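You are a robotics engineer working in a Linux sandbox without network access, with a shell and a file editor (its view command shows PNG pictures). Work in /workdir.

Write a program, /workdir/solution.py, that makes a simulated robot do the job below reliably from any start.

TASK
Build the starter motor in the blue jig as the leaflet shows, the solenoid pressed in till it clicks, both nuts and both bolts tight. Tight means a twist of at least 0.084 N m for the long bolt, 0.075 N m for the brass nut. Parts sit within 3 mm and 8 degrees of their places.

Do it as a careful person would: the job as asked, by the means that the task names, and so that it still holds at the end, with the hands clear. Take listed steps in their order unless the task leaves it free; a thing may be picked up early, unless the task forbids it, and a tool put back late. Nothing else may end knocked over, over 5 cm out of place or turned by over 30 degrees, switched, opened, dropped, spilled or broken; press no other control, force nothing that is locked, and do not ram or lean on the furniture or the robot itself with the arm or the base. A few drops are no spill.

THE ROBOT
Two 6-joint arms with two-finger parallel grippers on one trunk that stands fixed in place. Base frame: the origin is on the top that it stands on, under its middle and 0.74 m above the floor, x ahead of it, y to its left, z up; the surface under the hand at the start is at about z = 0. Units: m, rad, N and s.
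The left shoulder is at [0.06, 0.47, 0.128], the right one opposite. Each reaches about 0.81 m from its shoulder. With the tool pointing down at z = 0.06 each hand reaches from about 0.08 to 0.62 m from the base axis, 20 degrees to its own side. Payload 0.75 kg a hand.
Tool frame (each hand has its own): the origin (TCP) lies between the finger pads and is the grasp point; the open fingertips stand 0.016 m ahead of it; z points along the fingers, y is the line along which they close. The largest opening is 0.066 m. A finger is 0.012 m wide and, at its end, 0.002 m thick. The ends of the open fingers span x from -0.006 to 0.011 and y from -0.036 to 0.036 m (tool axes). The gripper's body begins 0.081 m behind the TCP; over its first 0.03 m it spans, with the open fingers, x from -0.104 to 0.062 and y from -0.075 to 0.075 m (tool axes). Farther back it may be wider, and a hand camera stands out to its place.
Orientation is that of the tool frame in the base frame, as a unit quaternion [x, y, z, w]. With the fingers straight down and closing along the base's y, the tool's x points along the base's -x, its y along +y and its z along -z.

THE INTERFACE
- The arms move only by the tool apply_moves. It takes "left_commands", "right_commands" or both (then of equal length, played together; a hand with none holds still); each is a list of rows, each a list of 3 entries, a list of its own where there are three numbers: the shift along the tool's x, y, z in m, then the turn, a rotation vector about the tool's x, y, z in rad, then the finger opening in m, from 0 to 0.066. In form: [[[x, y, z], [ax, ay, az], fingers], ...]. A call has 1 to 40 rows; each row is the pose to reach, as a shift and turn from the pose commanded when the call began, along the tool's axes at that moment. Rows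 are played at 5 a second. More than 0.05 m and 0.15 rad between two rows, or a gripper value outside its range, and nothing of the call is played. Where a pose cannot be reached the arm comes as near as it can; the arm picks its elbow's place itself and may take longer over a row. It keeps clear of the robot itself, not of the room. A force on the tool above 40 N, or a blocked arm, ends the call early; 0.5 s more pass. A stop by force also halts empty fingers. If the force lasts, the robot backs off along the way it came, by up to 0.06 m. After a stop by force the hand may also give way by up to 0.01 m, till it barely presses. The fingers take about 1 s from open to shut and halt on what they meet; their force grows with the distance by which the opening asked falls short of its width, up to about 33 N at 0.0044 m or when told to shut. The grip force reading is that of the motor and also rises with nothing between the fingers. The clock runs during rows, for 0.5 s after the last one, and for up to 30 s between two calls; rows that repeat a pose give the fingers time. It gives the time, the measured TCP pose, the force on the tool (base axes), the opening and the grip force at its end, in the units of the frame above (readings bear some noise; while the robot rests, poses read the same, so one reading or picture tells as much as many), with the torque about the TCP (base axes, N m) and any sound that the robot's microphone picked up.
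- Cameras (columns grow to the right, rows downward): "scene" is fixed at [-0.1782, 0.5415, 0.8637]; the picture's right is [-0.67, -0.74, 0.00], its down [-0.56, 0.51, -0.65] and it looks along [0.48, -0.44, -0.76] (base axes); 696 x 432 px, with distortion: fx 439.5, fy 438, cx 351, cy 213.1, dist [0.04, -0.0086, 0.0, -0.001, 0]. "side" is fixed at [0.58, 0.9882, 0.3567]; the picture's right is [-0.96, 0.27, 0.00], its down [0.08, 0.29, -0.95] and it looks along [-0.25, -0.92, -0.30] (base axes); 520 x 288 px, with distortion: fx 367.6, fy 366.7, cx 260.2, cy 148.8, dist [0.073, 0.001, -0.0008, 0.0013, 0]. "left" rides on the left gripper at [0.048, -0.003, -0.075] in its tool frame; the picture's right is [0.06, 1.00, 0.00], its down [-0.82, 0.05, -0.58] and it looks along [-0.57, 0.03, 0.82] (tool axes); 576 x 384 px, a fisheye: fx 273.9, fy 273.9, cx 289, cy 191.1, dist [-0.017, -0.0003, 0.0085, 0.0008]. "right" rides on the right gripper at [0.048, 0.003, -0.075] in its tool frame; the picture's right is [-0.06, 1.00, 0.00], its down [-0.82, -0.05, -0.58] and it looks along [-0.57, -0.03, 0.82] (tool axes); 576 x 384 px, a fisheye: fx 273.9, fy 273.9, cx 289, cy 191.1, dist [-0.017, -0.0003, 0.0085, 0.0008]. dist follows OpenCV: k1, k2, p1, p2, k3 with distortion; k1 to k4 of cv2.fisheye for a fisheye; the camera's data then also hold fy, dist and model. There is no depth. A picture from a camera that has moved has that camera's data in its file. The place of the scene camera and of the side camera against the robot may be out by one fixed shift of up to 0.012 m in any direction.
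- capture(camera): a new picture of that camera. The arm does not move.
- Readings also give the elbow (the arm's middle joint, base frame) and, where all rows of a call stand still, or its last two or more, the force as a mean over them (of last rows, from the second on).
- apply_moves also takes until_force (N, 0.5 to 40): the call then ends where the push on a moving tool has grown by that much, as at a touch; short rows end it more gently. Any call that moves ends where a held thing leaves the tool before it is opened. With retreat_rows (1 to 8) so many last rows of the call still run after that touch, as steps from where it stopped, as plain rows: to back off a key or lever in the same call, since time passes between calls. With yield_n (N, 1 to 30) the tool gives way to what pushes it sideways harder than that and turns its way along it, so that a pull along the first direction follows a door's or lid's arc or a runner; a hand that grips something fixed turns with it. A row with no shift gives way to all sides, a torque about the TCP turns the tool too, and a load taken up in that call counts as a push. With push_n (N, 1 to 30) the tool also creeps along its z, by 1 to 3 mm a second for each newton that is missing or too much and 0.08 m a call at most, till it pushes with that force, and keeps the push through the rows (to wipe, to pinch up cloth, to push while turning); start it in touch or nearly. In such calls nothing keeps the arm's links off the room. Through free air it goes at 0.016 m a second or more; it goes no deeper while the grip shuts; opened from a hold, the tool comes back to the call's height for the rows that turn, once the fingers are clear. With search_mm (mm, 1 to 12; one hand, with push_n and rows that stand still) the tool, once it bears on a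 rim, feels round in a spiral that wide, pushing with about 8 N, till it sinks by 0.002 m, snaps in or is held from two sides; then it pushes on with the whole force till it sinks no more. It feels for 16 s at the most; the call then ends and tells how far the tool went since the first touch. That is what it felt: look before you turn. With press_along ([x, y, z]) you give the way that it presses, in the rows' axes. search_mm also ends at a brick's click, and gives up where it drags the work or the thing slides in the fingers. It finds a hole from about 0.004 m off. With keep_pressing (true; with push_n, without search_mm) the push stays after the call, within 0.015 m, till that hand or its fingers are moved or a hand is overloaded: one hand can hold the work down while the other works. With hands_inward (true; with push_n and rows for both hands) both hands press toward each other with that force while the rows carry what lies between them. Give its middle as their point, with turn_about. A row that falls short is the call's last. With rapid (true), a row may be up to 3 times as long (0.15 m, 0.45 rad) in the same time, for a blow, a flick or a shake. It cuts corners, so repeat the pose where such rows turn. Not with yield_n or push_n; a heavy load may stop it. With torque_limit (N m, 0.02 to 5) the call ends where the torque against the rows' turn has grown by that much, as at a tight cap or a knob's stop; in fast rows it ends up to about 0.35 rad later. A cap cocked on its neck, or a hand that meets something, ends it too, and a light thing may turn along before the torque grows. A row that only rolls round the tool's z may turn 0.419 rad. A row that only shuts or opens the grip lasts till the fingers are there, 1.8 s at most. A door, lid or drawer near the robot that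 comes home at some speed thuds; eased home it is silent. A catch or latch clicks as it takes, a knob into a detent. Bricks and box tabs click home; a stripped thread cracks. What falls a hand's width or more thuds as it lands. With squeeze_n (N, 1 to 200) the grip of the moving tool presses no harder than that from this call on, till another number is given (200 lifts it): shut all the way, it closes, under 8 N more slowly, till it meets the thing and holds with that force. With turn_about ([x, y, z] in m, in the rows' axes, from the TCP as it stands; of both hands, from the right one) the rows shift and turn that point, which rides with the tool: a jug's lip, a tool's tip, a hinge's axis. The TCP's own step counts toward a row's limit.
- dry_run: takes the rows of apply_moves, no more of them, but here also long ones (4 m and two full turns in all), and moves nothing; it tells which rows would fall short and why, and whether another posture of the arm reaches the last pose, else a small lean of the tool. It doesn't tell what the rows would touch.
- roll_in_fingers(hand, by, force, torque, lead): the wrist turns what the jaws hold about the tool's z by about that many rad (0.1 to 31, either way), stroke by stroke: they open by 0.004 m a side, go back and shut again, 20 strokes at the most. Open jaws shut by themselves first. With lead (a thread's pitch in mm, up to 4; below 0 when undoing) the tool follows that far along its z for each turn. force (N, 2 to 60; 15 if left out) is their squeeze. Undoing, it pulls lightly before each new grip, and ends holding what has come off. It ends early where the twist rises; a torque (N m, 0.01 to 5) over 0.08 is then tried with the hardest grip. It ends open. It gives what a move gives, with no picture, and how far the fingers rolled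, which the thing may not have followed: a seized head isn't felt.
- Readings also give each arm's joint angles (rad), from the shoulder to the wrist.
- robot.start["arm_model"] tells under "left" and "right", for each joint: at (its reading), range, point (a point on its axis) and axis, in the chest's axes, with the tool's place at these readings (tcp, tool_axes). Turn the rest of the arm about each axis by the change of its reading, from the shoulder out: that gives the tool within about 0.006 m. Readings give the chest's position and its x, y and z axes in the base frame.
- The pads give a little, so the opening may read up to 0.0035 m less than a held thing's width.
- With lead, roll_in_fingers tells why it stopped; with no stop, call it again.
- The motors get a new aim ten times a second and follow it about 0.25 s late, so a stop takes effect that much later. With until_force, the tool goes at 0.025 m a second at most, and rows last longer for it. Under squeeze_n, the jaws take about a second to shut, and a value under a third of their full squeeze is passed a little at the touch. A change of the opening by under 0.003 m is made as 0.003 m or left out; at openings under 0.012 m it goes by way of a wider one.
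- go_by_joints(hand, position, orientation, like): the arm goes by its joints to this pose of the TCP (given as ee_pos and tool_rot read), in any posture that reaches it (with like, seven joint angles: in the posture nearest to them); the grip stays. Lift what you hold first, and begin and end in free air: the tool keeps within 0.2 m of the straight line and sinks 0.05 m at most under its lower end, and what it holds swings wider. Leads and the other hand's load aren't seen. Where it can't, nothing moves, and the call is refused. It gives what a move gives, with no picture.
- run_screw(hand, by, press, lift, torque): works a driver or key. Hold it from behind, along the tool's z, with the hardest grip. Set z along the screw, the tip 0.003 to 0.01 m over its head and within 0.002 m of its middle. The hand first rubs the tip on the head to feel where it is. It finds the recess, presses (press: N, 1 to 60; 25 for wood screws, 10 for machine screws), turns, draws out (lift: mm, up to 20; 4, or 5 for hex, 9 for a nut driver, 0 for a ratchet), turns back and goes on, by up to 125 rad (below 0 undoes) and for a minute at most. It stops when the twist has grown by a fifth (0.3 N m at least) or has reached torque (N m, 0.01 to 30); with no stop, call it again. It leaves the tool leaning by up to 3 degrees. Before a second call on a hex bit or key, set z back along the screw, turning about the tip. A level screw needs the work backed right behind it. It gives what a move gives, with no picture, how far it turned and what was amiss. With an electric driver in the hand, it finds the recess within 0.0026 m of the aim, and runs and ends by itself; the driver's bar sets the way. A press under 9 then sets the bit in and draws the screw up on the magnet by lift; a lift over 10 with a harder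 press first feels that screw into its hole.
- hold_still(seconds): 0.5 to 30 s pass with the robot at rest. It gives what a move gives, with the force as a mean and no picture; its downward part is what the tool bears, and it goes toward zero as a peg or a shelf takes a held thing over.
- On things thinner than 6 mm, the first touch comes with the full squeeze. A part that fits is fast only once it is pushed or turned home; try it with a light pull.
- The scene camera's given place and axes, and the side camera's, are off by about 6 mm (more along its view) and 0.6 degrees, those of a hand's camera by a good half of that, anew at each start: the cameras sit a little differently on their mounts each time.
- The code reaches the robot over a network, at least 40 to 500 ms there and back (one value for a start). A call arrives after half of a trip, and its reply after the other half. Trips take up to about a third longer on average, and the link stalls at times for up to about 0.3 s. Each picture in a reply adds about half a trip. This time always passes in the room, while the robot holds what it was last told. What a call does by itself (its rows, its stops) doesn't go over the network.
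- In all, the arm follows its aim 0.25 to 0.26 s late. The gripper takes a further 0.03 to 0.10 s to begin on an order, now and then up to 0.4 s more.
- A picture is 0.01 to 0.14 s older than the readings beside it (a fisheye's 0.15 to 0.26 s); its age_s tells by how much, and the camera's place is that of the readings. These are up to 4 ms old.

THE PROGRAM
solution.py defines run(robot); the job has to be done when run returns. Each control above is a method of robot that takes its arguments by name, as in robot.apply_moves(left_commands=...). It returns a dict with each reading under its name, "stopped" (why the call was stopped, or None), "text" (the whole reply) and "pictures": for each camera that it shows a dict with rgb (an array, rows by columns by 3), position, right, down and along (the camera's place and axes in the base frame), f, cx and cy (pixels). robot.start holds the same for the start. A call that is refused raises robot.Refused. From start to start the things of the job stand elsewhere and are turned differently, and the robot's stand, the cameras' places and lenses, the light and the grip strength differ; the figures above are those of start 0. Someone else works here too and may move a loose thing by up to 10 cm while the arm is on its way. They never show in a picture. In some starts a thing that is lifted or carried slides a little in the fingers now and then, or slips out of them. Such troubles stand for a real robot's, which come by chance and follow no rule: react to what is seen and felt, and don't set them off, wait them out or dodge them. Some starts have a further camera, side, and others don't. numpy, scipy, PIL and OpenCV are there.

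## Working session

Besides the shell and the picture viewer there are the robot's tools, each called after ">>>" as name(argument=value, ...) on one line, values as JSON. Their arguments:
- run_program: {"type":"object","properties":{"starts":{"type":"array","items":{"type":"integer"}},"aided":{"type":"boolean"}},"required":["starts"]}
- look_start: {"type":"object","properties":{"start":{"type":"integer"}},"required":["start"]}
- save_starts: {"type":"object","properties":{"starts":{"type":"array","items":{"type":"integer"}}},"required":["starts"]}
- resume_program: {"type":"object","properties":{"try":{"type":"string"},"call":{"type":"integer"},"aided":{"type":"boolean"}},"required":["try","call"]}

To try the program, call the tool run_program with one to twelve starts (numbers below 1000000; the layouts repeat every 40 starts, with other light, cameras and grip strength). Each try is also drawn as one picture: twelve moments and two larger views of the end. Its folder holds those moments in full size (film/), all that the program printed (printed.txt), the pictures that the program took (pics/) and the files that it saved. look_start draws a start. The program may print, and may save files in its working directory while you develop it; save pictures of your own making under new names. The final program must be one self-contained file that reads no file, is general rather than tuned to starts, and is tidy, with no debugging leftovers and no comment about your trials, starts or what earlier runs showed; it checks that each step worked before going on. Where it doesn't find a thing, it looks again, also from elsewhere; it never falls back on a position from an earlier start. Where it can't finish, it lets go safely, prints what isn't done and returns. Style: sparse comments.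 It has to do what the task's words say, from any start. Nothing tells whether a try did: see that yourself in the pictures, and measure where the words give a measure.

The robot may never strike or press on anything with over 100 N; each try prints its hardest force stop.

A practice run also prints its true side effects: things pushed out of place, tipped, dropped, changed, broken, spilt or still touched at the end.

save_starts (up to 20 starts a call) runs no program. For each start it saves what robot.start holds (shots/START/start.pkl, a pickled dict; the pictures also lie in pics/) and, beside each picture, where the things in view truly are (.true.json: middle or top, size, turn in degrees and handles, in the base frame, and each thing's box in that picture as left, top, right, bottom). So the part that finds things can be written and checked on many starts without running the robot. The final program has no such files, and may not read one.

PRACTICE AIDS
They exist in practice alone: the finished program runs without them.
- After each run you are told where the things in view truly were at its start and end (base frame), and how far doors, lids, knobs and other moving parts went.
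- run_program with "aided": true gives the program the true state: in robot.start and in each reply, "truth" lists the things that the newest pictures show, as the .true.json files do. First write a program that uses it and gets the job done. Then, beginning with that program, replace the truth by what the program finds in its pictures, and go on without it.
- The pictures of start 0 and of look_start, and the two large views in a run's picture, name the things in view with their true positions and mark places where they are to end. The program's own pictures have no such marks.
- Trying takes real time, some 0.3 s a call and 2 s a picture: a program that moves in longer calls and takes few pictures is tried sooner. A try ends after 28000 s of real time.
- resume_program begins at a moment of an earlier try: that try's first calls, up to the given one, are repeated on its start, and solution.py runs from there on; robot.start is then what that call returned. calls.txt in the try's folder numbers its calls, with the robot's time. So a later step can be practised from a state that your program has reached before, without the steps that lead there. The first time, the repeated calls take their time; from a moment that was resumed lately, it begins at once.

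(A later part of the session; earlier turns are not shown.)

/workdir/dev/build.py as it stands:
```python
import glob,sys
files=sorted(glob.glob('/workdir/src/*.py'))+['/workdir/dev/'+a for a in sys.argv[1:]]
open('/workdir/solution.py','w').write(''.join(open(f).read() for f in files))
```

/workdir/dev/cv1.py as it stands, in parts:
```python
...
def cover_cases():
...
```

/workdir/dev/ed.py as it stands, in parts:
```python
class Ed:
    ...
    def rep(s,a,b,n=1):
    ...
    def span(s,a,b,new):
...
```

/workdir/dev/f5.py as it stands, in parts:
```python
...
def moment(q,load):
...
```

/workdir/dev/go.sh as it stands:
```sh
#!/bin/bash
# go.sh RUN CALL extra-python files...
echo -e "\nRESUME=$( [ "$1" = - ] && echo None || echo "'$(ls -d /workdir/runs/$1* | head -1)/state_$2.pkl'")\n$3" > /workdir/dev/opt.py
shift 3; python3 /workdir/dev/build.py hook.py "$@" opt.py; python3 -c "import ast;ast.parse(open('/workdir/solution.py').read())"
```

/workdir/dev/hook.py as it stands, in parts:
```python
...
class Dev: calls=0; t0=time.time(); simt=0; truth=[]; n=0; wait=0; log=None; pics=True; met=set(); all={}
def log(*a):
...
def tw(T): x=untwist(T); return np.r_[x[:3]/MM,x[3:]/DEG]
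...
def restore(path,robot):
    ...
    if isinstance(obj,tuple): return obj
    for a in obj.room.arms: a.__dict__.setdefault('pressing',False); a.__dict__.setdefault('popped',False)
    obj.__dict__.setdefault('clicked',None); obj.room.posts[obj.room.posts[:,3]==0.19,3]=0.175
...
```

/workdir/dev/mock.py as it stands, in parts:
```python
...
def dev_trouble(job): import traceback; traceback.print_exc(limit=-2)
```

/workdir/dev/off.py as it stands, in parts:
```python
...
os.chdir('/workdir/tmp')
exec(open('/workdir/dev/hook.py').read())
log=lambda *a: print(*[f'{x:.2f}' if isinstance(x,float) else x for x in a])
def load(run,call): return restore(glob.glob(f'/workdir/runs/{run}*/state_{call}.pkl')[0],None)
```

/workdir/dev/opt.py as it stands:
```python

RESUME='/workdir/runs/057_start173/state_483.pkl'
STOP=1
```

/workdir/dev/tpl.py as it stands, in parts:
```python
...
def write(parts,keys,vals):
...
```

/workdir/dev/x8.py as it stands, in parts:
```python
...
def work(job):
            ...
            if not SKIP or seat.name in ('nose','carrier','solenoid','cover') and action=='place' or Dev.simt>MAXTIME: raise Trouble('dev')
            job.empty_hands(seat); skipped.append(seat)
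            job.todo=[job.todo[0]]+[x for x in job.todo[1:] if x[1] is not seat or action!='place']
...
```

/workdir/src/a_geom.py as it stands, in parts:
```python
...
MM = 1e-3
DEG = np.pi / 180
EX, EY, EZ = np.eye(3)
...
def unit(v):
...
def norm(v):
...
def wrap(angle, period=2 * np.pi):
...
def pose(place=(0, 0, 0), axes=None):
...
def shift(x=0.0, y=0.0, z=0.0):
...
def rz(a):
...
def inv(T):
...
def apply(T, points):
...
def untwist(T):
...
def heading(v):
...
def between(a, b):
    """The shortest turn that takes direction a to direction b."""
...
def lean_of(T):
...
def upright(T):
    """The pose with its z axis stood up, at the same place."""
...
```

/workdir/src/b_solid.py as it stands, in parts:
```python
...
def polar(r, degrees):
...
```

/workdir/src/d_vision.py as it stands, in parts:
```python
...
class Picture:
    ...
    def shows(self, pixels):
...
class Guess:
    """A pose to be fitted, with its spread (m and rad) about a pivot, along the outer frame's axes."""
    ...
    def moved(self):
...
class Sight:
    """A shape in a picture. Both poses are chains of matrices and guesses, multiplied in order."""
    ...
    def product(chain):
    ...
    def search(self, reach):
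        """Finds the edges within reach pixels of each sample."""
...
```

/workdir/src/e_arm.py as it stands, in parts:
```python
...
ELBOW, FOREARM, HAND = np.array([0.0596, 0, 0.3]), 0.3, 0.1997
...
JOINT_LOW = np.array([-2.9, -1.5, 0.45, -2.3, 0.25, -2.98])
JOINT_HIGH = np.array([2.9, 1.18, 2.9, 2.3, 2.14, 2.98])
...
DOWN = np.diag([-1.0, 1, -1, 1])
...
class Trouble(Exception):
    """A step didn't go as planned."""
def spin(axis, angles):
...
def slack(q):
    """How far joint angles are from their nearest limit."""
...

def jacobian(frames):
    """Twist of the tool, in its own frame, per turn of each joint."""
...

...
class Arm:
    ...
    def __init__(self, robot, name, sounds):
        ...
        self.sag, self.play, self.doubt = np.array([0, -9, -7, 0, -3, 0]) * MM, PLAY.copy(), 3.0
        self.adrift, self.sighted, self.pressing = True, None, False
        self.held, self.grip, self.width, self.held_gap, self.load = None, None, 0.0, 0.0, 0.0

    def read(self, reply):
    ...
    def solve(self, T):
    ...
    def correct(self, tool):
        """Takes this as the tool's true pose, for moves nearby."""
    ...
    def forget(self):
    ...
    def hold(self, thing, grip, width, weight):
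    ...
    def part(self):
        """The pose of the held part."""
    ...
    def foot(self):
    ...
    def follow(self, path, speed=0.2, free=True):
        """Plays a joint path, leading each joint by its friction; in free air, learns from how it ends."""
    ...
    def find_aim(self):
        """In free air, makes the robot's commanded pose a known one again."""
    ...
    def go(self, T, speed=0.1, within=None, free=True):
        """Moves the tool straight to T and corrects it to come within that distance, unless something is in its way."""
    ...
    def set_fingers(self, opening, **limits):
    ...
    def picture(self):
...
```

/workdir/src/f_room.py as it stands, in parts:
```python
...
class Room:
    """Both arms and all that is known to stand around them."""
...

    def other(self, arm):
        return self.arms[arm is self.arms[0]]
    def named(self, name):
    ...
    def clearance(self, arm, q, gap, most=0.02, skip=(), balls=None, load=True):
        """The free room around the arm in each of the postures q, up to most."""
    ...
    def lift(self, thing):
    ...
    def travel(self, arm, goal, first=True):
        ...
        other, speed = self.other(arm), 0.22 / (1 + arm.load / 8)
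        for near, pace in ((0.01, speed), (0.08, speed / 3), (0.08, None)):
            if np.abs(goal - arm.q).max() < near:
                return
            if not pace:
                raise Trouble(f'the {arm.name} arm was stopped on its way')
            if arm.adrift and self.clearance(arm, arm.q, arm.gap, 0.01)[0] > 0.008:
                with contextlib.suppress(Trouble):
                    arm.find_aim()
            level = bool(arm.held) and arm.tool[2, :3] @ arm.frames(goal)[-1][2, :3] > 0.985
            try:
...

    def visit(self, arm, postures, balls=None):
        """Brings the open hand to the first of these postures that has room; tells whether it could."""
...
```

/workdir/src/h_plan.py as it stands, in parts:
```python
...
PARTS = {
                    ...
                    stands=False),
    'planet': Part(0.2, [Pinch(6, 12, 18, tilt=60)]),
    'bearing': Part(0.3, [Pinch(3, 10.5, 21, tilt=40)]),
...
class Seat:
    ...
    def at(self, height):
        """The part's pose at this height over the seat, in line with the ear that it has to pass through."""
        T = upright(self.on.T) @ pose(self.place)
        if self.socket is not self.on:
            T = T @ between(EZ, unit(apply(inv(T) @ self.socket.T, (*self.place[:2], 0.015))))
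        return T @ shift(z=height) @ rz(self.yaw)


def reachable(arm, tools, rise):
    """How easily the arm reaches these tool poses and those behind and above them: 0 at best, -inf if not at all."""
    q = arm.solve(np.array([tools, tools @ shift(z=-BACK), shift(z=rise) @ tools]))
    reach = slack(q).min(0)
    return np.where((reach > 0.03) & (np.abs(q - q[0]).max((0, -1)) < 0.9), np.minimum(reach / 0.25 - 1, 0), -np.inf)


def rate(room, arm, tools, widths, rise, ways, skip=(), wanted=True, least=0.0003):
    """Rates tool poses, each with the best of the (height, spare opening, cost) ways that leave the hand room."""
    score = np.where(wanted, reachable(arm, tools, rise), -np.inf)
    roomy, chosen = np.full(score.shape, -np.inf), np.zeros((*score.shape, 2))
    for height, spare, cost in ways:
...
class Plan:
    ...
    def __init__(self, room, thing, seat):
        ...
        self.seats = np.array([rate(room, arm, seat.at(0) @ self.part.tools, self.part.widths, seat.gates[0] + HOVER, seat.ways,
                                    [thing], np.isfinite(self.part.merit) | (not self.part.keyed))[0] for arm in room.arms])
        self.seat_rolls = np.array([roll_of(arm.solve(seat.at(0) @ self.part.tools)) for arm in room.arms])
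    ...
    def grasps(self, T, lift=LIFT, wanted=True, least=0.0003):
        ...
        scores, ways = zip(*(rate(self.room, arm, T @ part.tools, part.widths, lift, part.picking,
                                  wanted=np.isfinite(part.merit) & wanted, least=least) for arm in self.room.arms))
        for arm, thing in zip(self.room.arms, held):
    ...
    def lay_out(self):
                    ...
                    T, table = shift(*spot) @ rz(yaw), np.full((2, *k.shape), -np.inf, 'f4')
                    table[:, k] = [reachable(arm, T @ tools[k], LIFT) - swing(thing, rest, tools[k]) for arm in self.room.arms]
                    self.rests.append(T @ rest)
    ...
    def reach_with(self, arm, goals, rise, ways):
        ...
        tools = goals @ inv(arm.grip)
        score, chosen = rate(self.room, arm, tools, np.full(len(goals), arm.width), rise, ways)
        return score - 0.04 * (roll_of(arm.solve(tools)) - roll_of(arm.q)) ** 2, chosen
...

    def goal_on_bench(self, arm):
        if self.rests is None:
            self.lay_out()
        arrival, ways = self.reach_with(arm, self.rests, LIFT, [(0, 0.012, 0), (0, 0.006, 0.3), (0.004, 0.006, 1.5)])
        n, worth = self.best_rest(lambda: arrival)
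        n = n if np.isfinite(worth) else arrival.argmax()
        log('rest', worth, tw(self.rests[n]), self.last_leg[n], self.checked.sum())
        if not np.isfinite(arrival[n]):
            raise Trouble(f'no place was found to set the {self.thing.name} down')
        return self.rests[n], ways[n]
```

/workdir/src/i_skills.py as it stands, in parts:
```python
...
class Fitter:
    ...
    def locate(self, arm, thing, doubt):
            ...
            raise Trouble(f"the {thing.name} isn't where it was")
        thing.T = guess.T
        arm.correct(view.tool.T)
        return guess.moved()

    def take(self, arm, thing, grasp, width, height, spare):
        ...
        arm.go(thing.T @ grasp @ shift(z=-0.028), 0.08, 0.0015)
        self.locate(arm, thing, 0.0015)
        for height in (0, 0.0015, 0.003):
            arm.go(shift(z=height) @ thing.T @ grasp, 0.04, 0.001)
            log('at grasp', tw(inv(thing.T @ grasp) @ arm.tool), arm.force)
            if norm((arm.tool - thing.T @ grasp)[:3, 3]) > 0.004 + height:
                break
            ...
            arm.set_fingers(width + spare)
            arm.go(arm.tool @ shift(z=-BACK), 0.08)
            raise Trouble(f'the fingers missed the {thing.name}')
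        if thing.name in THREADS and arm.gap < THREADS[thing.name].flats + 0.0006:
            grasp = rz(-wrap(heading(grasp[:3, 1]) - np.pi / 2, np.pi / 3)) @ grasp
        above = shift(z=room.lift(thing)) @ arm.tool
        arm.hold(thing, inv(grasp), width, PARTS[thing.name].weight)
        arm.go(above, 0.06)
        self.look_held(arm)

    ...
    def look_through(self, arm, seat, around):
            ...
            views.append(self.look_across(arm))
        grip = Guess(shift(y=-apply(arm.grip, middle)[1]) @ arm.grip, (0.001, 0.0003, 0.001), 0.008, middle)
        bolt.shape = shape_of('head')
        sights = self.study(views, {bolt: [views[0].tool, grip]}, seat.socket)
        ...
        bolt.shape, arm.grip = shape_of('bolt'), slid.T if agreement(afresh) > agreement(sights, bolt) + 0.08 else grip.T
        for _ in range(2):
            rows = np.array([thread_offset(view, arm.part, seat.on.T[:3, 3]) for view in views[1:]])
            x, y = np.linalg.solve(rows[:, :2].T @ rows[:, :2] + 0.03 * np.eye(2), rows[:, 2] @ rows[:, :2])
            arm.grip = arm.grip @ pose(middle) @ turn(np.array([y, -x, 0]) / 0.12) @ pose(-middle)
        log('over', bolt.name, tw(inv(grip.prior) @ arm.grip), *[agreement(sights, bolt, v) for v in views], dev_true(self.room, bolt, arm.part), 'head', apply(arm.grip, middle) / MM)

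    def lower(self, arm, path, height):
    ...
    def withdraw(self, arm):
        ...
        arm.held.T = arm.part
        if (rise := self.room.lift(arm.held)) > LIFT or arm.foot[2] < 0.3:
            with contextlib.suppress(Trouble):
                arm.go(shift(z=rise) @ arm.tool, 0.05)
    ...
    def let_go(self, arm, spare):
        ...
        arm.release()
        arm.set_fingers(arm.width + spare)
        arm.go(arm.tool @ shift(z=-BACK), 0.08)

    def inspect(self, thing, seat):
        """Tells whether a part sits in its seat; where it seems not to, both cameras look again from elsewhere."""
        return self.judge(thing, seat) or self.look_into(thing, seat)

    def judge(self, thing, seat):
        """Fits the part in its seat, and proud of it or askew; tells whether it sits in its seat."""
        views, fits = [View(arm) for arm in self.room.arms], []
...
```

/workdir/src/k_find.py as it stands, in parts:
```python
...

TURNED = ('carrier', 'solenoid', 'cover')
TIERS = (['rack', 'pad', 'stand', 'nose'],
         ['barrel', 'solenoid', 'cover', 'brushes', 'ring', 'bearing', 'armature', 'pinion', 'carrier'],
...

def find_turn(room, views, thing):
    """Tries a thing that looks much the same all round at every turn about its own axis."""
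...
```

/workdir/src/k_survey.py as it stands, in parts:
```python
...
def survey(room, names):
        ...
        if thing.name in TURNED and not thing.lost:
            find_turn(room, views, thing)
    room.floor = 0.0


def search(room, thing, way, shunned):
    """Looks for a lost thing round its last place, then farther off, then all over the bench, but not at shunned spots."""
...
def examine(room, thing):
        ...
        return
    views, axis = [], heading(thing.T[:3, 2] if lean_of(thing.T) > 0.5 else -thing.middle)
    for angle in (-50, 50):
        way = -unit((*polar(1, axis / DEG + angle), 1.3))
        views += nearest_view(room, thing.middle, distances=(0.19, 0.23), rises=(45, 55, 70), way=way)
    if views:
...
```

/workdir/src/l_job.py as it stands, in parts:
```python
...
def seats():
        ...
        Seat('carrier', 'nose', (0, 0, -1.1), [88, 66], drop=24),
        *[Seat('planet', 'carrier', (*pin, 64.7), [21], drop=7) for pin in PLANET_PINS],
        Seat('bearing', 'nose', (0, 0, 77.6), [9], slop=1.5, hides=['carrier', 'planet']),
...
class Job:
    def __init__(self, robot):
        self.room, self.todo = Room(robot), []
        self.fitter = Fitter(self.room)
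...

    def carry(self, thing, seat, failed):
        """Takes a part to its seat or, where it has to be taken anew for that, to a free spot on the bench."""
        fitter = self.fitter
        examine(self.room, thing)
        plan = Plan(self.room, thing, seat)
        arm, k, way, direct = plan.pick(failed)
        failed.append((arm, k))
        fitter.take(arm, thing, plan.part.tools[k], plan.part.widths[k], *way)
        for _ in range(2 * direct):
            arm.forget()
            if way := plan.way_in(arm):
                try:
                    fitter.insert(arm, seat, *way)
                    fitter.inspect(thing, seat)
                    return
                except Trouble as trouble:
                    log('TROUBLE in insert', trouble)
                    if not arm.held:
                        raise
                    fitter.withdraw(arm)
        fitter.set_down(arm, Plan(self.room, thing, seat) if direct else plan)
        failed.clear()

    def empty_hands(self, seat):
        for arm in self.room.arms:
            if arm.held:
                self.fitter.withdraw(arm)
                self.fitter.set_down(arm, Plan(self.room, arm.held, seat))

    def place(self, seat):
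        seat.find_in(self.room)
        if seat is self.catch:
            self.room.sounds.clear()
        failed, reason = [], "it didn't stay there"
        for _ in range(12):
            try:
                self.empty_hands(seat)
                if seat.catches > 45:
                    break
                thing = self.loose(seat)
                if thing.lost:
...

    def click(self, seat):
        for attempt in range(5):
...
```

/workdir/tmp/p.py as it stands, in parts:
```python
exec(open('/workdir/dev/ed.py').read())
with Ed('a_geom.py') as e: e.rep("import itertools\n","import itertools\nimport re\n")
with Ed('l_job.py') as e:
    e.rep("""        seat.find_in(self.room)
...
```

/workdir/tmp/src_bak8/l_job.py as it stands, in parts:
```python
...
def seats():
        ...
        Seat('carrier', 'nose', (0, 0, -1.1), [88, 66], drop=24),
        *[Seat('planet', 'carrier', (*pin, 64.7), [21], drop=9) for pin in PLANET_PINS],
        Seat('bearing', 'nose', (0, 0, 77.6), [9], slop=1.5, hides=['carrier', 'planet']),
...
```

```bash
cd /workdir; cat > /tmp/e1.py <<'EOF'
exec(open('/workdir/dev/ed.py').read())
with Ed('h_plan.py') as e:
    e.rep("Pinch(6, 12, 18, tilt=60)","Pinch(4, 12, 18, tilt=60)")
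    e.rep('''        """The part's pose at this height over the seat, in line with the ear that it has to pass through."""
        T = upright(self.on.T) @ pose(self.place)
        if self.socket is not self.on:
            T = T @ between(EZ, unit(apply(inv(T) @ self.socket.T, (*self.place[:2], 0.015))))
        return T @ shift(z=height) @ rz(self.yaw)
''','''        """The part's pose at this height over the seat; high up, it is in line with the ear that it has to enter."""
        T = upright(self.on.T) @ pose(self.place)
        if self.socket is not self.on:
            share = np.clip((height - 0.045) / 0.055, 0, 1)
            T = T @ between(EZ, unit(apply(inv(T), self.ear) * (share, share, 1)))
        return T @ shift(z=height) @ rz(self.yaw)

    @property
    def ear(self):
        return apply(self.socket.T, (*self.place[:2], 0.015))
''')
    e.rep('''def reachable(arm, tools, rise):
    """How easily the arm reaches these tool poses and those behind and above them: 0 at best, -inf if not at all."""
    q = arm.solve(np.array([tools, tools @ shift(z=-BACK), shift(z=rise) @ tools]))
    reach = slack(q).min(0)
    return np.where((reach > 0.03) & (np.abs(q - q[0]).max((0, -1)) < 0.9), np.minimum(reach / 0.25 - 1, 0), -np.inf)


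def rate(room, arm, tools, widths, rise, ways, skip=(), wanted=True, least=0.0003):
    """Rates tool poses, each with the best of the (height, spare opening, cost) ways that leave the hand room."""
    score = np.where(wanted, reachable(arm, tools, rise), -np.inf)
''','''def reachable(arm, tools, rise, load=0.0):
    """How easily the arm reaches these tool poses and those behind and above them: 0 at best, -inf if not at all."""
    q = arm.solve(np.array([tools, tools @ shift(z=-BACK), shift(z=rise) @ tools]))
    reach, strain = slack(q).min(0), np.maximum(moment(q[0], load) - arm.ease, 0)
    ease = np.minimum(reach / 0.25 - 1, 0) - 0.5 * strain ** 2
    return np.where((reach > 0.03) & (np.abs(q - q[0]).max((0, -1)) < 0.9), ease, -np.inf)


def rate(room, arm, tools, widths, rise, ways, skip=(), wanted=True, least=0.0003, load=0.0):
    """Rates tool poses, each with the best of the (height, spare opening, cost) ways that leave the hand room."""
    score = np.where(wanted, reachable(arm, tools, rise, load), -np.inf)
''')
    e.rep('''                                    [thing], np.isfinite(self.part.merit) | (not self.part.keyed))[0] for arm in room.arms])''',
          '''                                    [thing], np.isfinite(self.part.merit) | (not self.part.keyed), load=0.8 * self.part.weight)[0]
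                               for arm in room.arms])''')
    e.rep('''wanted=np.isfinite(part.merit) & wanted, least=least) for arm in self.room.arms))''',
          '''wanted=np.isfinite(part.merit) & wanted, least=least, load=part.weight) for arm in self.room.arms))''')
    e.rep('''                    table[:, k] = [reachable(arm, T @ tools[k], LIFT) - swing(thing, rest, tools[k]) for arm in self.room.arms]''',
          '''                    table[:, k] = [reachable(arm, T @ tools[k], LIFT, part.weight) for arm in self.room.arms] - swing(thing, rest, tools[k])''')
    e.rep('''np.full(len(goals), arm.width), rise, ways)''','''np.full(len(goals), arm.width), rise, ways, load=0.8 * arm.load)''')
    e.span('''    def goal_on_bench(self, arm):''',None,'''    def goal_on_bench(self, arm):
        """Where to set the held part down, and how; if it can't be brought to rest, it is lowered as it is held."""
        if self.rests is None:
            self.lay_out()
        ways = [(0, 0.012, 0), (0, 0.006, 0.3), (0.004, 0.006, 1.5)]
        goals, (arrival, chosen) = self.rests, self.reach_with(arm, self.rests, LIFT, ways)
        n, worth = self.best_rest(lambda: arrival)
        if not np.isfinite(arrival).any():
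            shape, held = self.thing.shape, pose(axes=arm.part[:3, :3])
            held[:3, 3] = -np.r_[apply(held, shape.middle)[:2], apply(held, shape.skin)[:, 2].min()]
            goals = np.concatenate([shift(*spot) @ spin(2, AZIMUTHS * DEG) @ held for spot in free_spots(self.room, self.thing, 2 * shape.radius)])
            arrival, chosen = self.reach_with(arm, goals, LIFT, [*ways, (0.01, 0.006, 3), (0.02, 0.006, 5)])
        n = n if np.isfinite(worth) else arrival.argmax()
        log('rest', worth, tw(goals[n]), arrival[n], self.checked.sum())
        if not np.isfinite(arrival[n]):
            raise Trouble(f'no place was found to set the {self.thing.name} down')
        return goals[n], chosen[n]
''')
with Ed('e_arm.py') as e:
    e.rep('''def jacobian(frames):''','''def moment(q, load):
    """The torque that the arm's own weight and a load put on the shoulder."""
    shoulder, forearm = q[..., 1], q[..., 1] + q[..., 2]
    elbow = ELBOW[0] * np.cos(shoulder) + ELBOW[2] * np.sin(shoulder)
    wrist = elbow + FOREARM * np.sin(forearm)
    hand = np.sin(forearm) * np.cos(q[..., 4]) + np.cos(forearm) * np.cos(q[..., 3]) * np.sin(q[..., 4])
    return 8 * elbow + 8.2 * wrist + (3.8 + load) * (wrist + HAND * hand)


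def jacobian(frames):''')
    e.rep('''        self.adrift, self.sighted, self.pressing = True, None, False
''','''        self.adrift, self.sighted, self.pressing, self.ease = True, None, False, 9.2
''')
with Ed('f_room.py') as e:
    e.rep('''        for near, pace in ((0.01, speed), (0.08, speed / 3), (0.08, None)):
            if np.abs(goal - arm.q).max() < near:
                return
            if not pace:
                raise Trouble(f'the {arm.name} arm was stopped on its way')
            if arm.adrift and self.clearance(arm, arm.q, arm.gap, 0.01)[0] > 0.008:
                with contextlib.suppress(Trouble):
                    arm.find_aim()
''','''        for stops, pace in enumerate((speed, speed / 3, speed / 3, None)):
            if np.abs(goal - arm.q).max() < (0.08 if stops else 0.01):
                return
            if arm.adrift and self.clearance(arm, arm.q, arm.gap, 0.01)[0] > 0.008:
                with contextlib.suppress(Trouble):
                    arm.find_aim()
            if not pace or stops == 2 and not self.draw_in(arm):
                raise Trouble(f'the {arm.name} arm was stopped on its way')
''')
    e.rep('''    def visit(self, arm, postures, balls=None):''','''    def draw_in(self, arm):
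        """Helps a shoulder that is too weak for its reach: the wrist bends in first. Tells whether the arm then rose."""
        strain = moment(arm.q, arm.load)
        for elbow in (0.1, 0.25, 0.45) * (strain > 9):
            bent = np.clip(arm.q + (0, 0, -elbow, 0, 0.9, 0), JOINT_LOW + 0.03, JOINT_HIGH - 0.03)
            path = np.r_[np.linspace(arm.q, bent, 12)[1:], np.linspace(bent, bent - (0, 0.35, 0, 0, 0, 0), 8)[1:]]
            if self.clearance(arm, path, arm.gap, 0.005).min() > 0.003:
                arm.ease = min(arm.ease, strain - 2)
                log('draw in', strain, elbow)
                return arm.follow(path, 0.07)
        return False

    def visit(self, arm, postures, balls=None):''')
with Ed('i_skills.py') as e:
    e.rep('''        thing.T = guess.T
        arm.correct(view.tool.T)
        return guess.moved()
''','''        spun = guess.moved()[5] * (thing.name in THREADS)
        thing.T = guess.T @ rz(wrap(spun, np.pi / 3) - spun)
        arm.correct(view.tool.T)
        return untwist(inv(guess.prior) @ thing.T)
''')
    e.rep('''        self.locate(arm, thing, 0.0015)
        for height''','''        self.locate(arm, thing, 0.0015)
        rise = shift(z=room.lift(thing))
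        if slack(arm.solve(np.array([np.eye(4), rise]) @ thing.T @ grasp)).min() < -0.04:
            raise Trouble(f"the {thing.name} can't be reached that way")
        for height''')
    e.rep('''            arm.go(arm.tool @ shift(z=-BACK), 0.08)
            raise Trouble(f'the fingers missed''','''            self.back_off(arm)
            raise Trouble(f'the fingers missed''')
    e.rep('''        above = shift(z=room.lift(thing)) @ arm.tool
        arm.hold(thing, inv(grasp), width, PARTS[thing.name].weight)
        arm.go(above, 0.06)
''','''        arm.hold(thing, inv(grasp), width, PARTS[thing.name].weight)
        arm.go(rise @ arm.tool, 0.06)
''')
    e.rep('''        grip = Guess(shift(y=-apply(arm.grip, middle)[1]) @ arm.grip, (0.001, 0.0003, 0.001), 0.008, middle)
''','''        grip = Guess(np.eye(4), (0.0003, 0.0003, 0.001), 0.008, middle)
        grip.T = grip.prior = shift(y=-apply(arm.grip, middle)[1]) @ arm.grip
''')
    e.rep('''        for _ in range(2):
            rows = np.array([thread_offset''','''        for _ in range(2):
            ear = apply(inv(arm.part), seat.ear)[:2]
            log('  ear', ear / MM)
            arm.grip = arm.grip @ shift(*ear * (1 - 0.0017 / max(norm(ear), 0.0017)))
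            rows = np.array([thread_offset''')
    e.rep('''        if (rise := self.room.lift(arm.held)) > LIFT or arm.foot[2] < 0.3:
''','''        if (rise := self.room.lift(arm.held)) > LIFT or self.room.clearance(arm, arm.q, arm.gap)[0] < 0.015:
''')
    e.rep('''        arm.set_fingers(arm.width + spare)
        arm.go(arm.tool @ shift(z=-BACK), 0.08)
''','''        arm.set_fingers(arm.width + spare)
        self.back_off(arm)

    def back_off(self, arm):
        """Takes the open fingers away, straight back if the arm reaches there."""
        for up, back in ((0, BACK), (0.025, 0.035), (0.05, 0.01), (0, 0.025), (0.025, 0)):
            with contextlib.suppress(Trouble):
                return arm.go(shift(z=up) @ arm.tool @ shift(z=-back), 0.08)
''')
with Ed('k_find.py') as e:
    e.rep('''def find_turn(room, views, thing):''','''def openness(views, T):
    """By how much the views show the notch of a cover at T brighter, against the bench, than a wall would be."""
    out, total = np.array([(*polar(1, NOTCH + a), 0) for a in range(-30, 31, 5)]), 0
    points = MM * np.array([out * r + z * EZ for r, z in ((35.4, 4), (35.4, 8), (42, 0), (46, 0))])
    for view in views:
        M = inv(Sight.product(view.camera)) @ T
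        pixels = view.picture.pixels(apply(M, points))
        tone = np.log(cv2.remap(view.picture.rgb, pixels.astype('f4'), None, cv2.INTER_LINEAR).mean(-1) + 6)
        facing = np.maximum((unit(inv(M)[:3, 3] - points[0]) * out).sum(-1) - 0.12, 0) * view.picture.shows(pixels).all(0)
        total += facing @ np.tanh(2 * (tone[:2].mean(0) - tone[2:].mean(0) + 0.72))
    return total


def find_turn(room, views, thing):''')
    e.rep('''TURNED = ('carrier', 'solenoid', 'cover')
''','''TURNED, NOTCH = ('carrier', 'solenoid', 'cover'), 13
''')
with Ed('k_survey.py') as e:
    e.rep('''    views, axis = [], heading(thing.T[:3, 2] if lean_of(thing.T) > 0.5 else -thing.middle)
    for angle in (-50, 50):
        way = -unit((*polar(1, axis / DEG + angle), 1.3))
''','''    views, notched = [], thing.name == 'cover' and lean_of(thing.T) < 0.3 and thing.T[2, 3] < 0.015
    axis = heading(thing.T[:3, 0] if notched else thing.T[:3, 2] if lean_of(thing.T) > 0.5 else -thing.middle)
    for angle in (NOTCH, NOTCH + 180) if notched else (-50, 50):
        way = -unit((*polar(1, axis / DEG + angle), 1 if notched else 1.3))
''')
    e.rep('''            find_turn(room, views, thing)
        seen =''','''            find_turn(room, views, thing)
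        if notched:
            log('notch', openness(views, thing.T), openness(views, thing.T @ rz(np.pi)))
            thing.T = max((thing.T, thing.T @ rz(np.pi)), key=lambda T: openness(views, T))
        seen =''')
with Ed('l_job.py') as e:
    e.rep("[21], drop=7)","[21], drop=9)")
    e.span('''    def carry(self, thing, seat, failed):''','''    def click(self, seat):''','''    def carry(self, thing, seat, failed):
        """Takes a part to its seat or, where it has to be taken anew for that, to a free spot on the bench."""
        examine(self.room, thing)
        plan = Plan(self.room, thing, seat)
        arm, k, way, direct = plan.pick(failed)
        failed.append((arm, k))
        self.fitter.take(arm, thing, plan.part.tools[k], plan.part.widths[k], *way)
        if direct:
            self.deliver(arm, seat)
        else:
            self.fitter.set_down(arm, plan)
        if thing.T[2, 3] < 0.04:
            failed.clear()

    def deliver(self, arm, seat):
        """Puts the held part in its seat; one that won't go in is set down, to be looked at and taken anew."""
        fitter, thing = self.fitter, arm.held
        for _ in range(2):
            arm.forget()
            if way := Plan(self.room, thing, seat).way_in(arm):
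                try:
                    fitter.insert(arm, seat, *way)
                    return fitter.inspect(thing, seat)
                except Trouble as trouble:
                    log('TROUBLE in insert', trouble)
                    if not arm.held:
                        raise
                    fitter.withdraw(arm)
        fitter.set_down(arm, Plan(self.room, thing, seat))
        thing.examined = False

    def place(self, seat):
        seat.find_in(self.room)
        if seat is self.catch:
            self.room.sounds.clear()
        failed, reason = [], "it didn't stay there"
        for _ in range(12):
            arm = next((arm for arm in self.room.arms if arm.held), None)
            try:
                thing = arm.held if arm else self.loose(seat)
                if arm:
                    self.fitter.withdraw(arm)
                    self.deliver(arm, seat)
                elif thing.lost:
                    reason = "it wasn't found"
                    break
                elif not thing.seated:
                    self.carry(thing, seat, failed)
                if thing.seated:
                    seat.thing, seat.screwing = thing, None
                    for other in self.room.things:
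                        other.covered |= other.name in seat.hides
                    return
            except Trouble as trouble:
                reason = trouble
                log('TROUBLE', trouble)
                dev_trouble(self)
            if seat.catches > 45:
                break
        raise Trouble(f"the {seat.name} couldn't be put in its place: {reason}")

''')
    e.rep('''        for _ in range(2):
            with contextlib.suppress(Trouble):
                if self.todo:
                    self.empty_hands(self.todo[0][1])
        for arm in self.room.arms:
''','''        for arm in self.room.arms * 2:
            with contextlib.suppress(Trouble):
                if arm.held:
                    self.fitter.withdraw(arm)
                    self.fitter.set_down(arm, Plan(self.room, arm.held, next(s for _, s in self.todo if s.on)))
        for arm in self.room.arms:
''')
EOF
cat dev/ed.py; python3 /tmp/e1.py; grep -n "def wrap" -A3 src/a_geom.py; grep -n "def click" -B3 -A3 src/l_job.py
```

```text
class Ed:
    def __init__(s,n): s.p='/workdir/src/'+n; s.s=open(s.p).read()
    def __enter__(s): return s
    def __exit__(s,t,*a):
        if t is None: open(s.p,'w').write(s.s)
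    def rep(s,a,b,n=1):
        assert s.s.count(a)==n,(s.s.count(a),a)
        s.s=s.s.replace(a,b)
    def span(s,a,b,new):
        i=s.s.index(a); j=s.s.index(b,i+1) if b else len(s.s)
        s.s=s.s[:i]+new+s.s[j:]
35:def wrap(angle, period=2 * np.pi):
36-    return (angle + period / 2) % period - period / 2
37-
38-
123-                break
124-        raise Trouble(f"the {seat.name} couldn't be put in its place: {reason}")
125-
126:    def click(self, seat):
127-        for attempt in range(5):
128-            if self.room.latched:
129-                seat.thing.T = shift(z=seat.at(-0.0012)[2, 3] - seat.thing.T[2, 3]) @ seat.thing.T
```

```bash
cd /workdir; cat > /tmp/e2.py <<'EOF'
exec(open('/workdir/dev/ed.py').read())
with Ed('l_job.py') as e:
    e.span('''    def carry(self, thing, seat, failed):''','''    def click(self, seat):''','''    def carry(self, thing, seat, failed):
        """Takes a part to its seat or, where it has to be taken anew for that, to a free spot on the bench."""
        fitter, arm = self.fitter, self.room.holder
        if arm:
            fitter.withdraw(arm)
            plan, direct = Plan(self.room, thing, seat), True
        else:
            examine(self.room, thing)
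            plan = Plan(self.room, thing, seat)
            arm, k, way, direct = plan.pick(failed)
            failed.append((arm, k))
            fitter.take(arm, thing, plan.part.tools[k], plan.part.widths[k], *way)
        for _ in range(2 * direct):
            arm.forget()
            if way := plan.way_in(arm):
                try:
                    fitter.insert(arm, seat, *way)
                    fitter.inspect(thing, seat)
                    return
                except Trouble as trouble:
                    log('TROUBLE in insert', trouble)
                    if not arm.held:
                        raise
                    fitter.withdraw(arm)
        fitter.set_down(arm, Plan(self.room, thing, seat) if direct else plan)
        thing.examined = not direct
        failed.clear()

    def place(self, seat):
        seat.find_in(self.room)
        if seat is self.catch:
            self.room.sounds.clear()
        self.placing, failed, reason = seat, [], "it didn't stay there"
        for _ in range(12):
            try:
                thing = self.room.holder.held if self.room.holder else self.loose(seat)
                if thing.lost:
                    reason = "it wasn't found"
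                    break
                if not thing.seated:
                    self.carry(thing, seat, failed)
                if thing.seated:
                    seat.thing, seat.screwing = thing, None
                    for other in self.room.things:
                        other.covered |= other.name in seat.hides
                    return
            except Trouble as trouble:
                reason = trouble
                log('TROUBLE', trouble)
                dev_trouble(self)
            if seat.catches > 45:
                break
        raise Trouble(f"the {seat.name} couldn't be put in its place: {reason}")

''')
    e.span('''        for arm in self.room.arms * 2:''','''        for arm in self.room.arms:
            with contextlib.suppress(Trouble):
                if arm.held:
                    self.fitter.lower''','''        for _ in range(2):
            with contextlib.suppress(Trouble):
                if arm := self.room.holder:
                    self.fitter.withdraw(arm)
                    self.fitter.set_down(arm, Plan(self.room, arm.held, self.placing))
''')
    e.rep("self.room, self.todo = Room(robot), []","self.room, self.todo, self.placing = Room(robot), [], None")
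with Ed('f_room.py') as e:
    e.rep('''    def other(self, arm):''','''    @property
    def holder(self):
        return next((arm for arm in self.arms if arm.held), None)

    def other(self, arm):''')
s=open('/workdir/dev/x8.py').read()
s=s.replace("job.empty_hands(seat); skipped.append(seat)","""arm=job.room.holder
            if arm: job.fitter.withdraw(arm); job.fitter.set_down(arm,Plan(job.room,arm.held,seat))""")
open('/workdir/dev/x8.py','w').write(s)
s=open('/workdir/dev/hook.py').read()
s=s.replace("a.__dict__.setdefault('popped',False)","a.__dict__.setdefault('ease',9.2)")
open('/workdir/dev/hook.py','w').write(s)
EOF
python3 /tmp/e2.py; grep -n empty_hands -r src dev/*.py | head; dev/go.sh - 0 'MAXTIME=2900; MAXTROUBLE=25' x8.py; cat dev/pl1.py dev/off.py dev/br.py | head -120
```

```text
exec(open('/workdir/dev/off.py').read())
import time
def chain(job,name,T=None,steps=4):
    room=job.room; seat=next(s for a,s in job.todo if s.name==name and a=='place'); seat.find_in(room)
    thing=next(t for t in room.named(name) if not t.seated)
    if T is not None: thing.T=T
    thing.lost=False
    for i in range(steps):
        t=time.time(); plan=Plan(room,thing,seat)
        try: arm,k,way,direct=plan.pick([])
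        except Trouble as e: print('  FAIL',e,f'{time.time()-t:.1f}s'); return False
        tool=thing.T@plan.part.tools[k]
        print(f'  {name} lean {lean_of(thing.T)/DEG:.0f} at',thing.middle/MM,arm.name,'tool lean',round(lean_of(tool@DOWN)/DEG),direct,f'{time.time()-t:.1f}s')
        if direct: return True
        arm.q=arm.solve(shift(z=0.03)@tool); arm.hold(thing,inv(plan.part.tools[k]),plan.part.widths[k],1)
        try: goal,_=plan.goal_on_bench(arm)
        except Trouble as e: print('  FAIL',e); arm.release(); return False
        print('   set down with tool lean',round(lean_of(goal@inv(arm.grip)@DOWN)/DEG))
        arm.release(); thing.T=goal; arm.q=np.array([-0.2 * arm.side, -0.45, 1.9, 0, 1.3, 0])
    return False
if __name__=='__main__':
    log=lambda *a:None
    chain(load('056_start147',133),'pinion')
    chain(load('056_start146',235),'carrier',shift(0.321,0.4225)@shape_of('carrier').resting(-EZ))
    chain(load('056_start129',158),'pinion',shift(0.26,0.102)@shape_of('pinion').resting(-EZ))
import sys,os,glob
sys.path.insert(0,'/workdir/dev')
exec(open('/workdir/dev/lib.py').read())
os.chdir('/workdir/tmp')
exec(open('/workdir/dev/hook.py').read())
log=lambda *a: print(*[f'{x:.2f}' if isinstance(x,float) else x for x in a])
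def load(run,call): return restore(glob.glob(f'/workdir/runs/{run}*/state_{call}.pkl')[0],None)
# replays the looks at held bolts
exec(open('/workdir/dev/off.py').read())
import re,json
from PIL import Image
def episodes(run):
    d=glob.glob(f'/workdir/runs/{run}*')[0]; L=open(d+'/log.txt',errors='ignore').read().split('\n')
    caps=[int(l.split()[0]) for l in open(d+'/calls.txt') if 'capture' in l]
    pics=sorted([f for f in glob.glob(d+'/pics/*.png') if not os.path.basename(f).startswith('000')],key=lambda f:int(os.path.basename(f).split('_')[0]))
    pic=dict(zip(caps,pics)); F=[]
    with open(d+'/follow.pkl','rb') as f:
        try:
            while 1: F.append(pickle.load(f))
        except EOFError: pass
    out=[]; ep=None
    for l in L:
        m=re.match(r'\[(\d+) ',l)
        if not m: continue
        c=int(m[1])
        if 'CHECKPOINT' in l:
            ep=dict(run=run,call=c,ev=[],pic=pic,F=F,caps=caps) if 'place bolt' in l else None
            if ep: out.append(ep)
        elif ep is None: continue
        elif '] plan ' in l:
            if 'k' in ep: ep=None; continue
            ep['arm']=l.split()[3]; ep['k']=tuple(map(int,re.findall(r'int64\((\d+)\)',l)))
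        elif '] gap ' in l: ep['gap']=float(l.split()[3])/1000
        elif '] held bolt' in l and not ep['ev']: ep['ev'].append((c,1,None))
        elif '] over bolt' in l:
            rest=l.split(']',2)[2]; n=len(rest.split('[')[0].split()); m=re.search(r'array\(\[(.*?)\]\), (\d+), ([\d.]+)',rest)
            ep['ev'].append((c,n,m and (np.array(eval(m[1])),int(m[2]),float(m[3]))))
    return [e for e in out if len(e['ev'])>1]
def replay(ep,each,most=14):
    job=load(ep['run'],ep['call']); room=job.room; seat=job.todo[0][1]; seat.find_in(room); f=job.fitter
    arm=next(a for a in room.arms if a.name==ep['arm']); other=room.other(arm); arm.forget(); other.forget()
    thing=min([t for t in room.named('bolt') if not t.seated],key=lambda t:norm(t.middle-seat.on.middle))
    grasp=PARTS['bolt'].tools[ep['k']]
    if ep['gap']<0.0101: grasp=rz(-wrap(heading(grasp[:3,1])-np.pi/2,np.pi/3))@grasp
    arm.gap=ep['gap']; other.gap=OPEN; arm.hold(thing,inv(grasp),0.0104,0.2)
    def setq(c):
        for a in room.arms:
            r=[r for r in ep['F'] if r['name']==a.name and r['call']<c]
            if r and not np.array_equal(a.q,r[-1]['q1']): a.q=r[-1]['q1']
    for c,n,tr in ep['ev'][:most]:
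        cs=[x for x in ep['caps'] if x<=c][-n:]; queue=list(cs); setq(cs[0])
        def picture(a):
            p=ep['pic'][queue.pop(0)]; assert a.name in p,(p,a.name,c)
            data=json.load(open(p[:-3]+'json')); data['rgb']=np.array(Image.open(p).convert('RGB')); return Picture(data)
        Arm.picture=picture; f.watch=lambda *a: setq(queue[0])
        Dev.calls=c
        if n==1: f.look_held(arm); continue
        kept=[]; st=Fitter.study
        def study(*a,**k): kept[:]=st(f,*a,**k); return list(kept)
        f.study=study
        try: (f.look_through if arm.foot[2]-seat.at(0)[2,3]<0.08 else f.look_over)(arm,seat,n==3)
        except IndexError: pass
        [setattr(x,'place',[arm.part]) for x in kept if x.thing is thing]; each(c,arm,seat,tr,kept)
def strip(s,scale=3.2,half=11,z0=-10,z1=140):
    M=s.relative(); eye=inv(M)[:3,3]; side=unit(np.cross(EZ,eye))
    u,z=np.meshgrid(np.arange(-half,half,1/scale),np.arange(z1,z0,-1/scale))
    uv=s.picture.pixels(apply(M,(u[...,None]*side+z[...,None]*EZ)*MM)).astype('f4')
    im=(255*(cv2.remap(s.picture.rgb,uv,None,cv2.INTER_CUBIC)/255.)**0.8).astype(np.uint8)
    for x in (-2.5,2.5):
        im[int((z1-134)*scale):int(z1*scale):5,int(round((half+x)*scale))]=(255,0,0)
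    for zz in (0,134): im[int((z1-zz)*scale),::5]=(255,0,0)
    im[:,0]=0
    return im
def sheet(strips,cols=28):
    strips=strips+[strips[0]*0]*(-len(strips)%cols)
    cv2.imwrite('/workdir/tmp/o.png',np.vstack([np.hstack(strips[i:i+cols]) for i in range(0,len(strips),cols)])[:,:,::-1])
```

```bash
cd /workdir; cat > dev/cw3.py <<'EOF'
__name__='x'
exec(open('/workdir/dev/cv1.py').read())
Dev.pics=False; log=lambda *a:0
for name,room,views,cover in cover_cases():
    adjust(room,views); find_turn(room,views,cover)
    print(name,round(openness(views,cover.T),2),round(openness(views,cover.T@rz(np.pi)),2))
EOF
python3 dev/cw3.py; cat > dev/pl2.py <<'EOF'
# the planner's choices with and without the shoulder's strain
exec(open('/workdir/dev/off.py').read())
import re,time
log=lambda *a:0
for d in sorted(glob.glob('/workdir/runs/057*')):
    L=open(d+'/log.txt',errors='ignore').read()
    for name in ('nose','pinion','armature','barrel','solenoid','planet'):
        m=re.search(r'\[(\d+) \d+s\] CHECKPOINT place '+name,L)
        if not m: continue
        out=[]
        for ease in (99,9.2):
            job=load(os.path.basename(d),int(m[1])); room=job.room; seat=job.todo[0][1]; seat.find_in(room)
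            for a in room.arms: a.ease=ease
            thing=min([t for t in room.named(name) if not t.seated],key=lambda t:norm(t.middle-seat.on.middle))
            plan=Plan(room,thing,seat)
            try: arm,k,way,direct=plan.pick([])
            except Trouble as e: out.append('FAIL'); continue
            tool=thing.T@plan.part.tools[k]; M=moment(arm.solve(tool),plan.part.weight); M2=0
            if direct:
                arm.q=arm.solve(shift(z=0.03)@tool); arm.hold(thing,inv(plan.part.tools[k]),plan.part.widths[k],plan.part.weight)
                if plan.way_in(arm): M2=moment(arm.solve(seat.at(0)@inv(arm.grip)),arm.load)
            out.append(f'{arm.name[0]} lean {lean_of(tool@DOWN)/DEG:2.0f} {"D" if direct else "R"} M {M:4.1f} seat {M2:4.1f}')
        print(d[-3:],f'{name:9}',' -> '.join(out) if out[0]!=out[1] else out[0],flush=True)
EOF
timeout 560 python3 dev/pl2.py
```

```text
056_start128 0.0 -1.09
056_start129 0.0 -1.69
056_start132 0.23 0.02
056_start144 1.22 0.0
056_start147 0.0 -2.59
056_start148 0.0 -4.71
056_start157 0.0 -2.34
057_start176 0.0 1.24
057_start177 0.13 0.0
057_start178 0.0 -4.33
057_start179 0.0 -2.84
057_start181 0.0 0.53
163 nose      l lean 20 D M  7.6 seat 10.4 -> l lean 20 D M  7.5 seat 10.3
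163 pinion    l lean 30 D M  4.8 seat  9.6
163 planet    r lean 10 D M  8.8 seat  7.0
173 nose      l lean  0 D M  6.2 seat  9.9 -> l lean  0 D M  6.1 seat  9.8
173 pinion    l lean 20 D M  4.7 seat  8.9
173 armature  r lean 20 D M 10.9 seat  9.2 -> l lean 30 D M  6.2 seat  9.5
173 planet    r lean 30 D M  8.5 seat  8.0
175 nose      l lean  0 D M  6.5 seat 10.0
175 pinion    l lean 20 D M  6.5 seat  9.0
175 planet    l lean 30 D M  7.5 seat  8.7
176 nose      l lean  0 D M  2.2 seat 10.0 -> l lean 10 D M  2.6 seat  9.7
176 pinion    l lean 20 D M  6.8 seat  9.1
176 armature  l lean 30 D M  6.7 seat 10.0 -> l lean 30 D M  5.9 seat  9.7
176 barrel    r lean 30 D M  9.1 seat  9.3
176 solenoid  r lean 44 D M  4.9 seat  8.2
176 planet    r lean 31 D M  7.6 seat  7.3
177 nose      l lean 10 D M  6.3 seat 10.1
177 pinion    l lean 20 D M  1.4 seat  9.4
177 armature  l lean 30 D M  8.7 seat 10.0
177 barrel    r lean 10 D M  2.3 seat  8.2
177 solenoid  r lean 14 D M  8.3 seat  6.8
177 planet    l lean 30 D M  4.8 seat  8.5
178 nose      l lean  0 D M  8.9 seat  9.9
178 pinion    r lean 10 D M  9.7 seat  8.7 -> r lean 10 D M  9.6 seat  8.7
178 armature  l lean 30 D M  3.3 seat  9.8 -> l lean 30 D M  2.9 seat  9.6
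178 barrel    r lean 30 D M  6.3 seat  9.8
178 solenoid  r lean 44 D M 12.2 seat  8.2 -> r lean 16 D M 11.4 seat  8.4
178 planet    l lean 10 D M  8.5 seat  8.2
179 nose      l lean  0 D M  6.2 seat  9.3
179 pinion    l lean 10 D M  9.4 seat  7.9
179 armature  l lean  0 D M 10.0 seat  9.0 -> l lean 10 D M  9.5 seat  8.8
179 barrel    r lean 40 D M  8.8 seat 10.6
179 solenoid  r lean 20 R M 11.3 seat  0.0 -> r lean 13 R M 11.1 seat  0.0
179 planet    l lean 40 D M  2.9 seat  5.7
180 nose      l lean  0 D M  5.7 seat  9.9
180 pinion    r lean  0 D M  9.3 seat  8.9
180 planet    r lean 22 D M  9.2 seat  7.0
181 nose      l lean  0 D M  5.5 seat  9.9
181 pinion    r lean 10 D M 10.2 seat  8.4 -> r lean 20 D M  9.7 seat  8.1
181 armature  l lean 30 D M  2.0 seat  9.7
181 barrel    r lean 20 D M  5.4 seat  9.4
181 solenoid  r lean 54 D M  6.5 seat  8.3
181 planet    l lean 30 D M  4.4 seat  8.3
```

```bash
cd /workdir; dev/go.sh 057_start173 483 'STOP=15; PRE="for a in room.arms: a.ease=99"' x8.py; cat dev/u4.py | head -30
```

```text
exec(open('/workdir/dev/mock.py').read())
L=[]; log=lambda *a:L.append(a)
job,m=mock('052_start45',755)
for _ in range(10):
    action,seat=job.todo[0]
    if action=='place':
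        _t=Fitter.take
        def take(self,arm,thing,grasp,width,*a): m.width=width; _t(self,arm,thing,grasp,width,*a)
        Fitter.take=take
    else:
        m.width=THREADS[seat.name].flats; m.turned=getattr(seat,'tt',0); m.total=0.0075/THREADS[seat.name].pitch*6.28
    n=m.n; L.clear(); t=time.time(); getattr(job,action)(seat); job.todo.pop(0); job.mend(); seat.tt=m.turned*(action!='place')
    if action=='place': Fitter.take=_t
    print(action,seat.name,m.n-n,'calls',sum(a[0]=='stroke' for a in L),'strokes',round(time.time()-t,1),seat.screwing and round(seat.screwing.left*1e3,2),[a[1] for a in L if 'TROUBLE' in a[0]])
job.clear_away()
```

>>> resume_program(try="057_start173", call=483, aided=true)

```text
start 173: the program ran to its end; ended at 823 s after 47 calls; force stops 1, the hardest at 40 N; side effects: none; picture: runs/059_start173/film.png
truly, at the start (base frame, m): nose casting middle [0.368, 0.228, 0.035], turned -88.0 degrees; pinion clutch middle [0.246, 0.17, 0.038], turned 78.0 degrees; ring gear middle [0.606, 0.31, 0.013], turned 86.0 degrees; planet carrier middle [0.204, 0.345, 0.038], turned 55.0 degrees; planet gear middle [0.293, 0.408, 0.006], turned 102.0 degrees; planet gear middle [0.07, 0.134, 0.006], turned 24.0 degrees; planet gear middle [0.188, 0.02, 0.006], turned -88.0 degrees; bearing plate middle [0.424, 0.038, 0.005], turned 158.0 degrees; armature middle [0.241, 0.093, 0.06], turned 61.0 degrees; magnet barrel middle [0.557, -0.444, 0.045], turned 37.0 degrees; solenoid plunger middle [0.244, -0.1, 0.022], turned -148.0 degrees; brush plate middle [0.239, -0.305, 0.009], turned -176.0 degrees; brush cover middle [0.218, -0.481, 0.02], turned -48.0 degrees; new solenoid middle [0.438, -0.366, 0.026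], turned -107.0 degrees; long bolt middle [0.447, -0.152, 0.071], turned -87.0 degrees; long bolt middle [0.45, -0.196, 0.071], turned -87.0 degrees
truly, at the end (base frame, m): nose casting middle [0.324, -0.045, 0.079], turned -90.0 degrees; ring gear middle [0.325, -0.031, 0.111], turned 87.0 degrees; bearing plate middle [0.325, -0.03, 0.125], turned 155.0 degrees; armature middle [0.325, -0.03, 0.167], turned 59.0 degrees; magnet barrel middle [0.557, -0.444, 0.045], turned 37.0 degrees; solenoid plunger middle [0.244, -0.1, 0.022], turned -148.0 degrees; brush plate middle [0.239, -0.305, 0.009], turned -176.0 degrees; brush cover middle [0.218, -0.481, 0.02], turned -48.0 degrees; new solenoid middle [0.438, -0.366, 0.026], turned -107.0 degrees; long bolt middle [0.447, -0.152, 0.071], turned -87.0 degrees; long bolt middle [0.45, -0.196, 0.071], turned -87.0 degrees; brass nut middle [0.21, -0.164, 0.005], turned -117.0 degrees; shaft block middle [0.48, 0.24, 0.021], turned -90.0 degrees; starter leaflet middle [0.634, -0.071, 0.133], turned -88.0 degrees; bolt block middle [0.449, -0.174, 0.021], turned -87.0 degrees; square block middle [0.365, -0.225, 0.012], turned -90.0 degrees
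built 822
```

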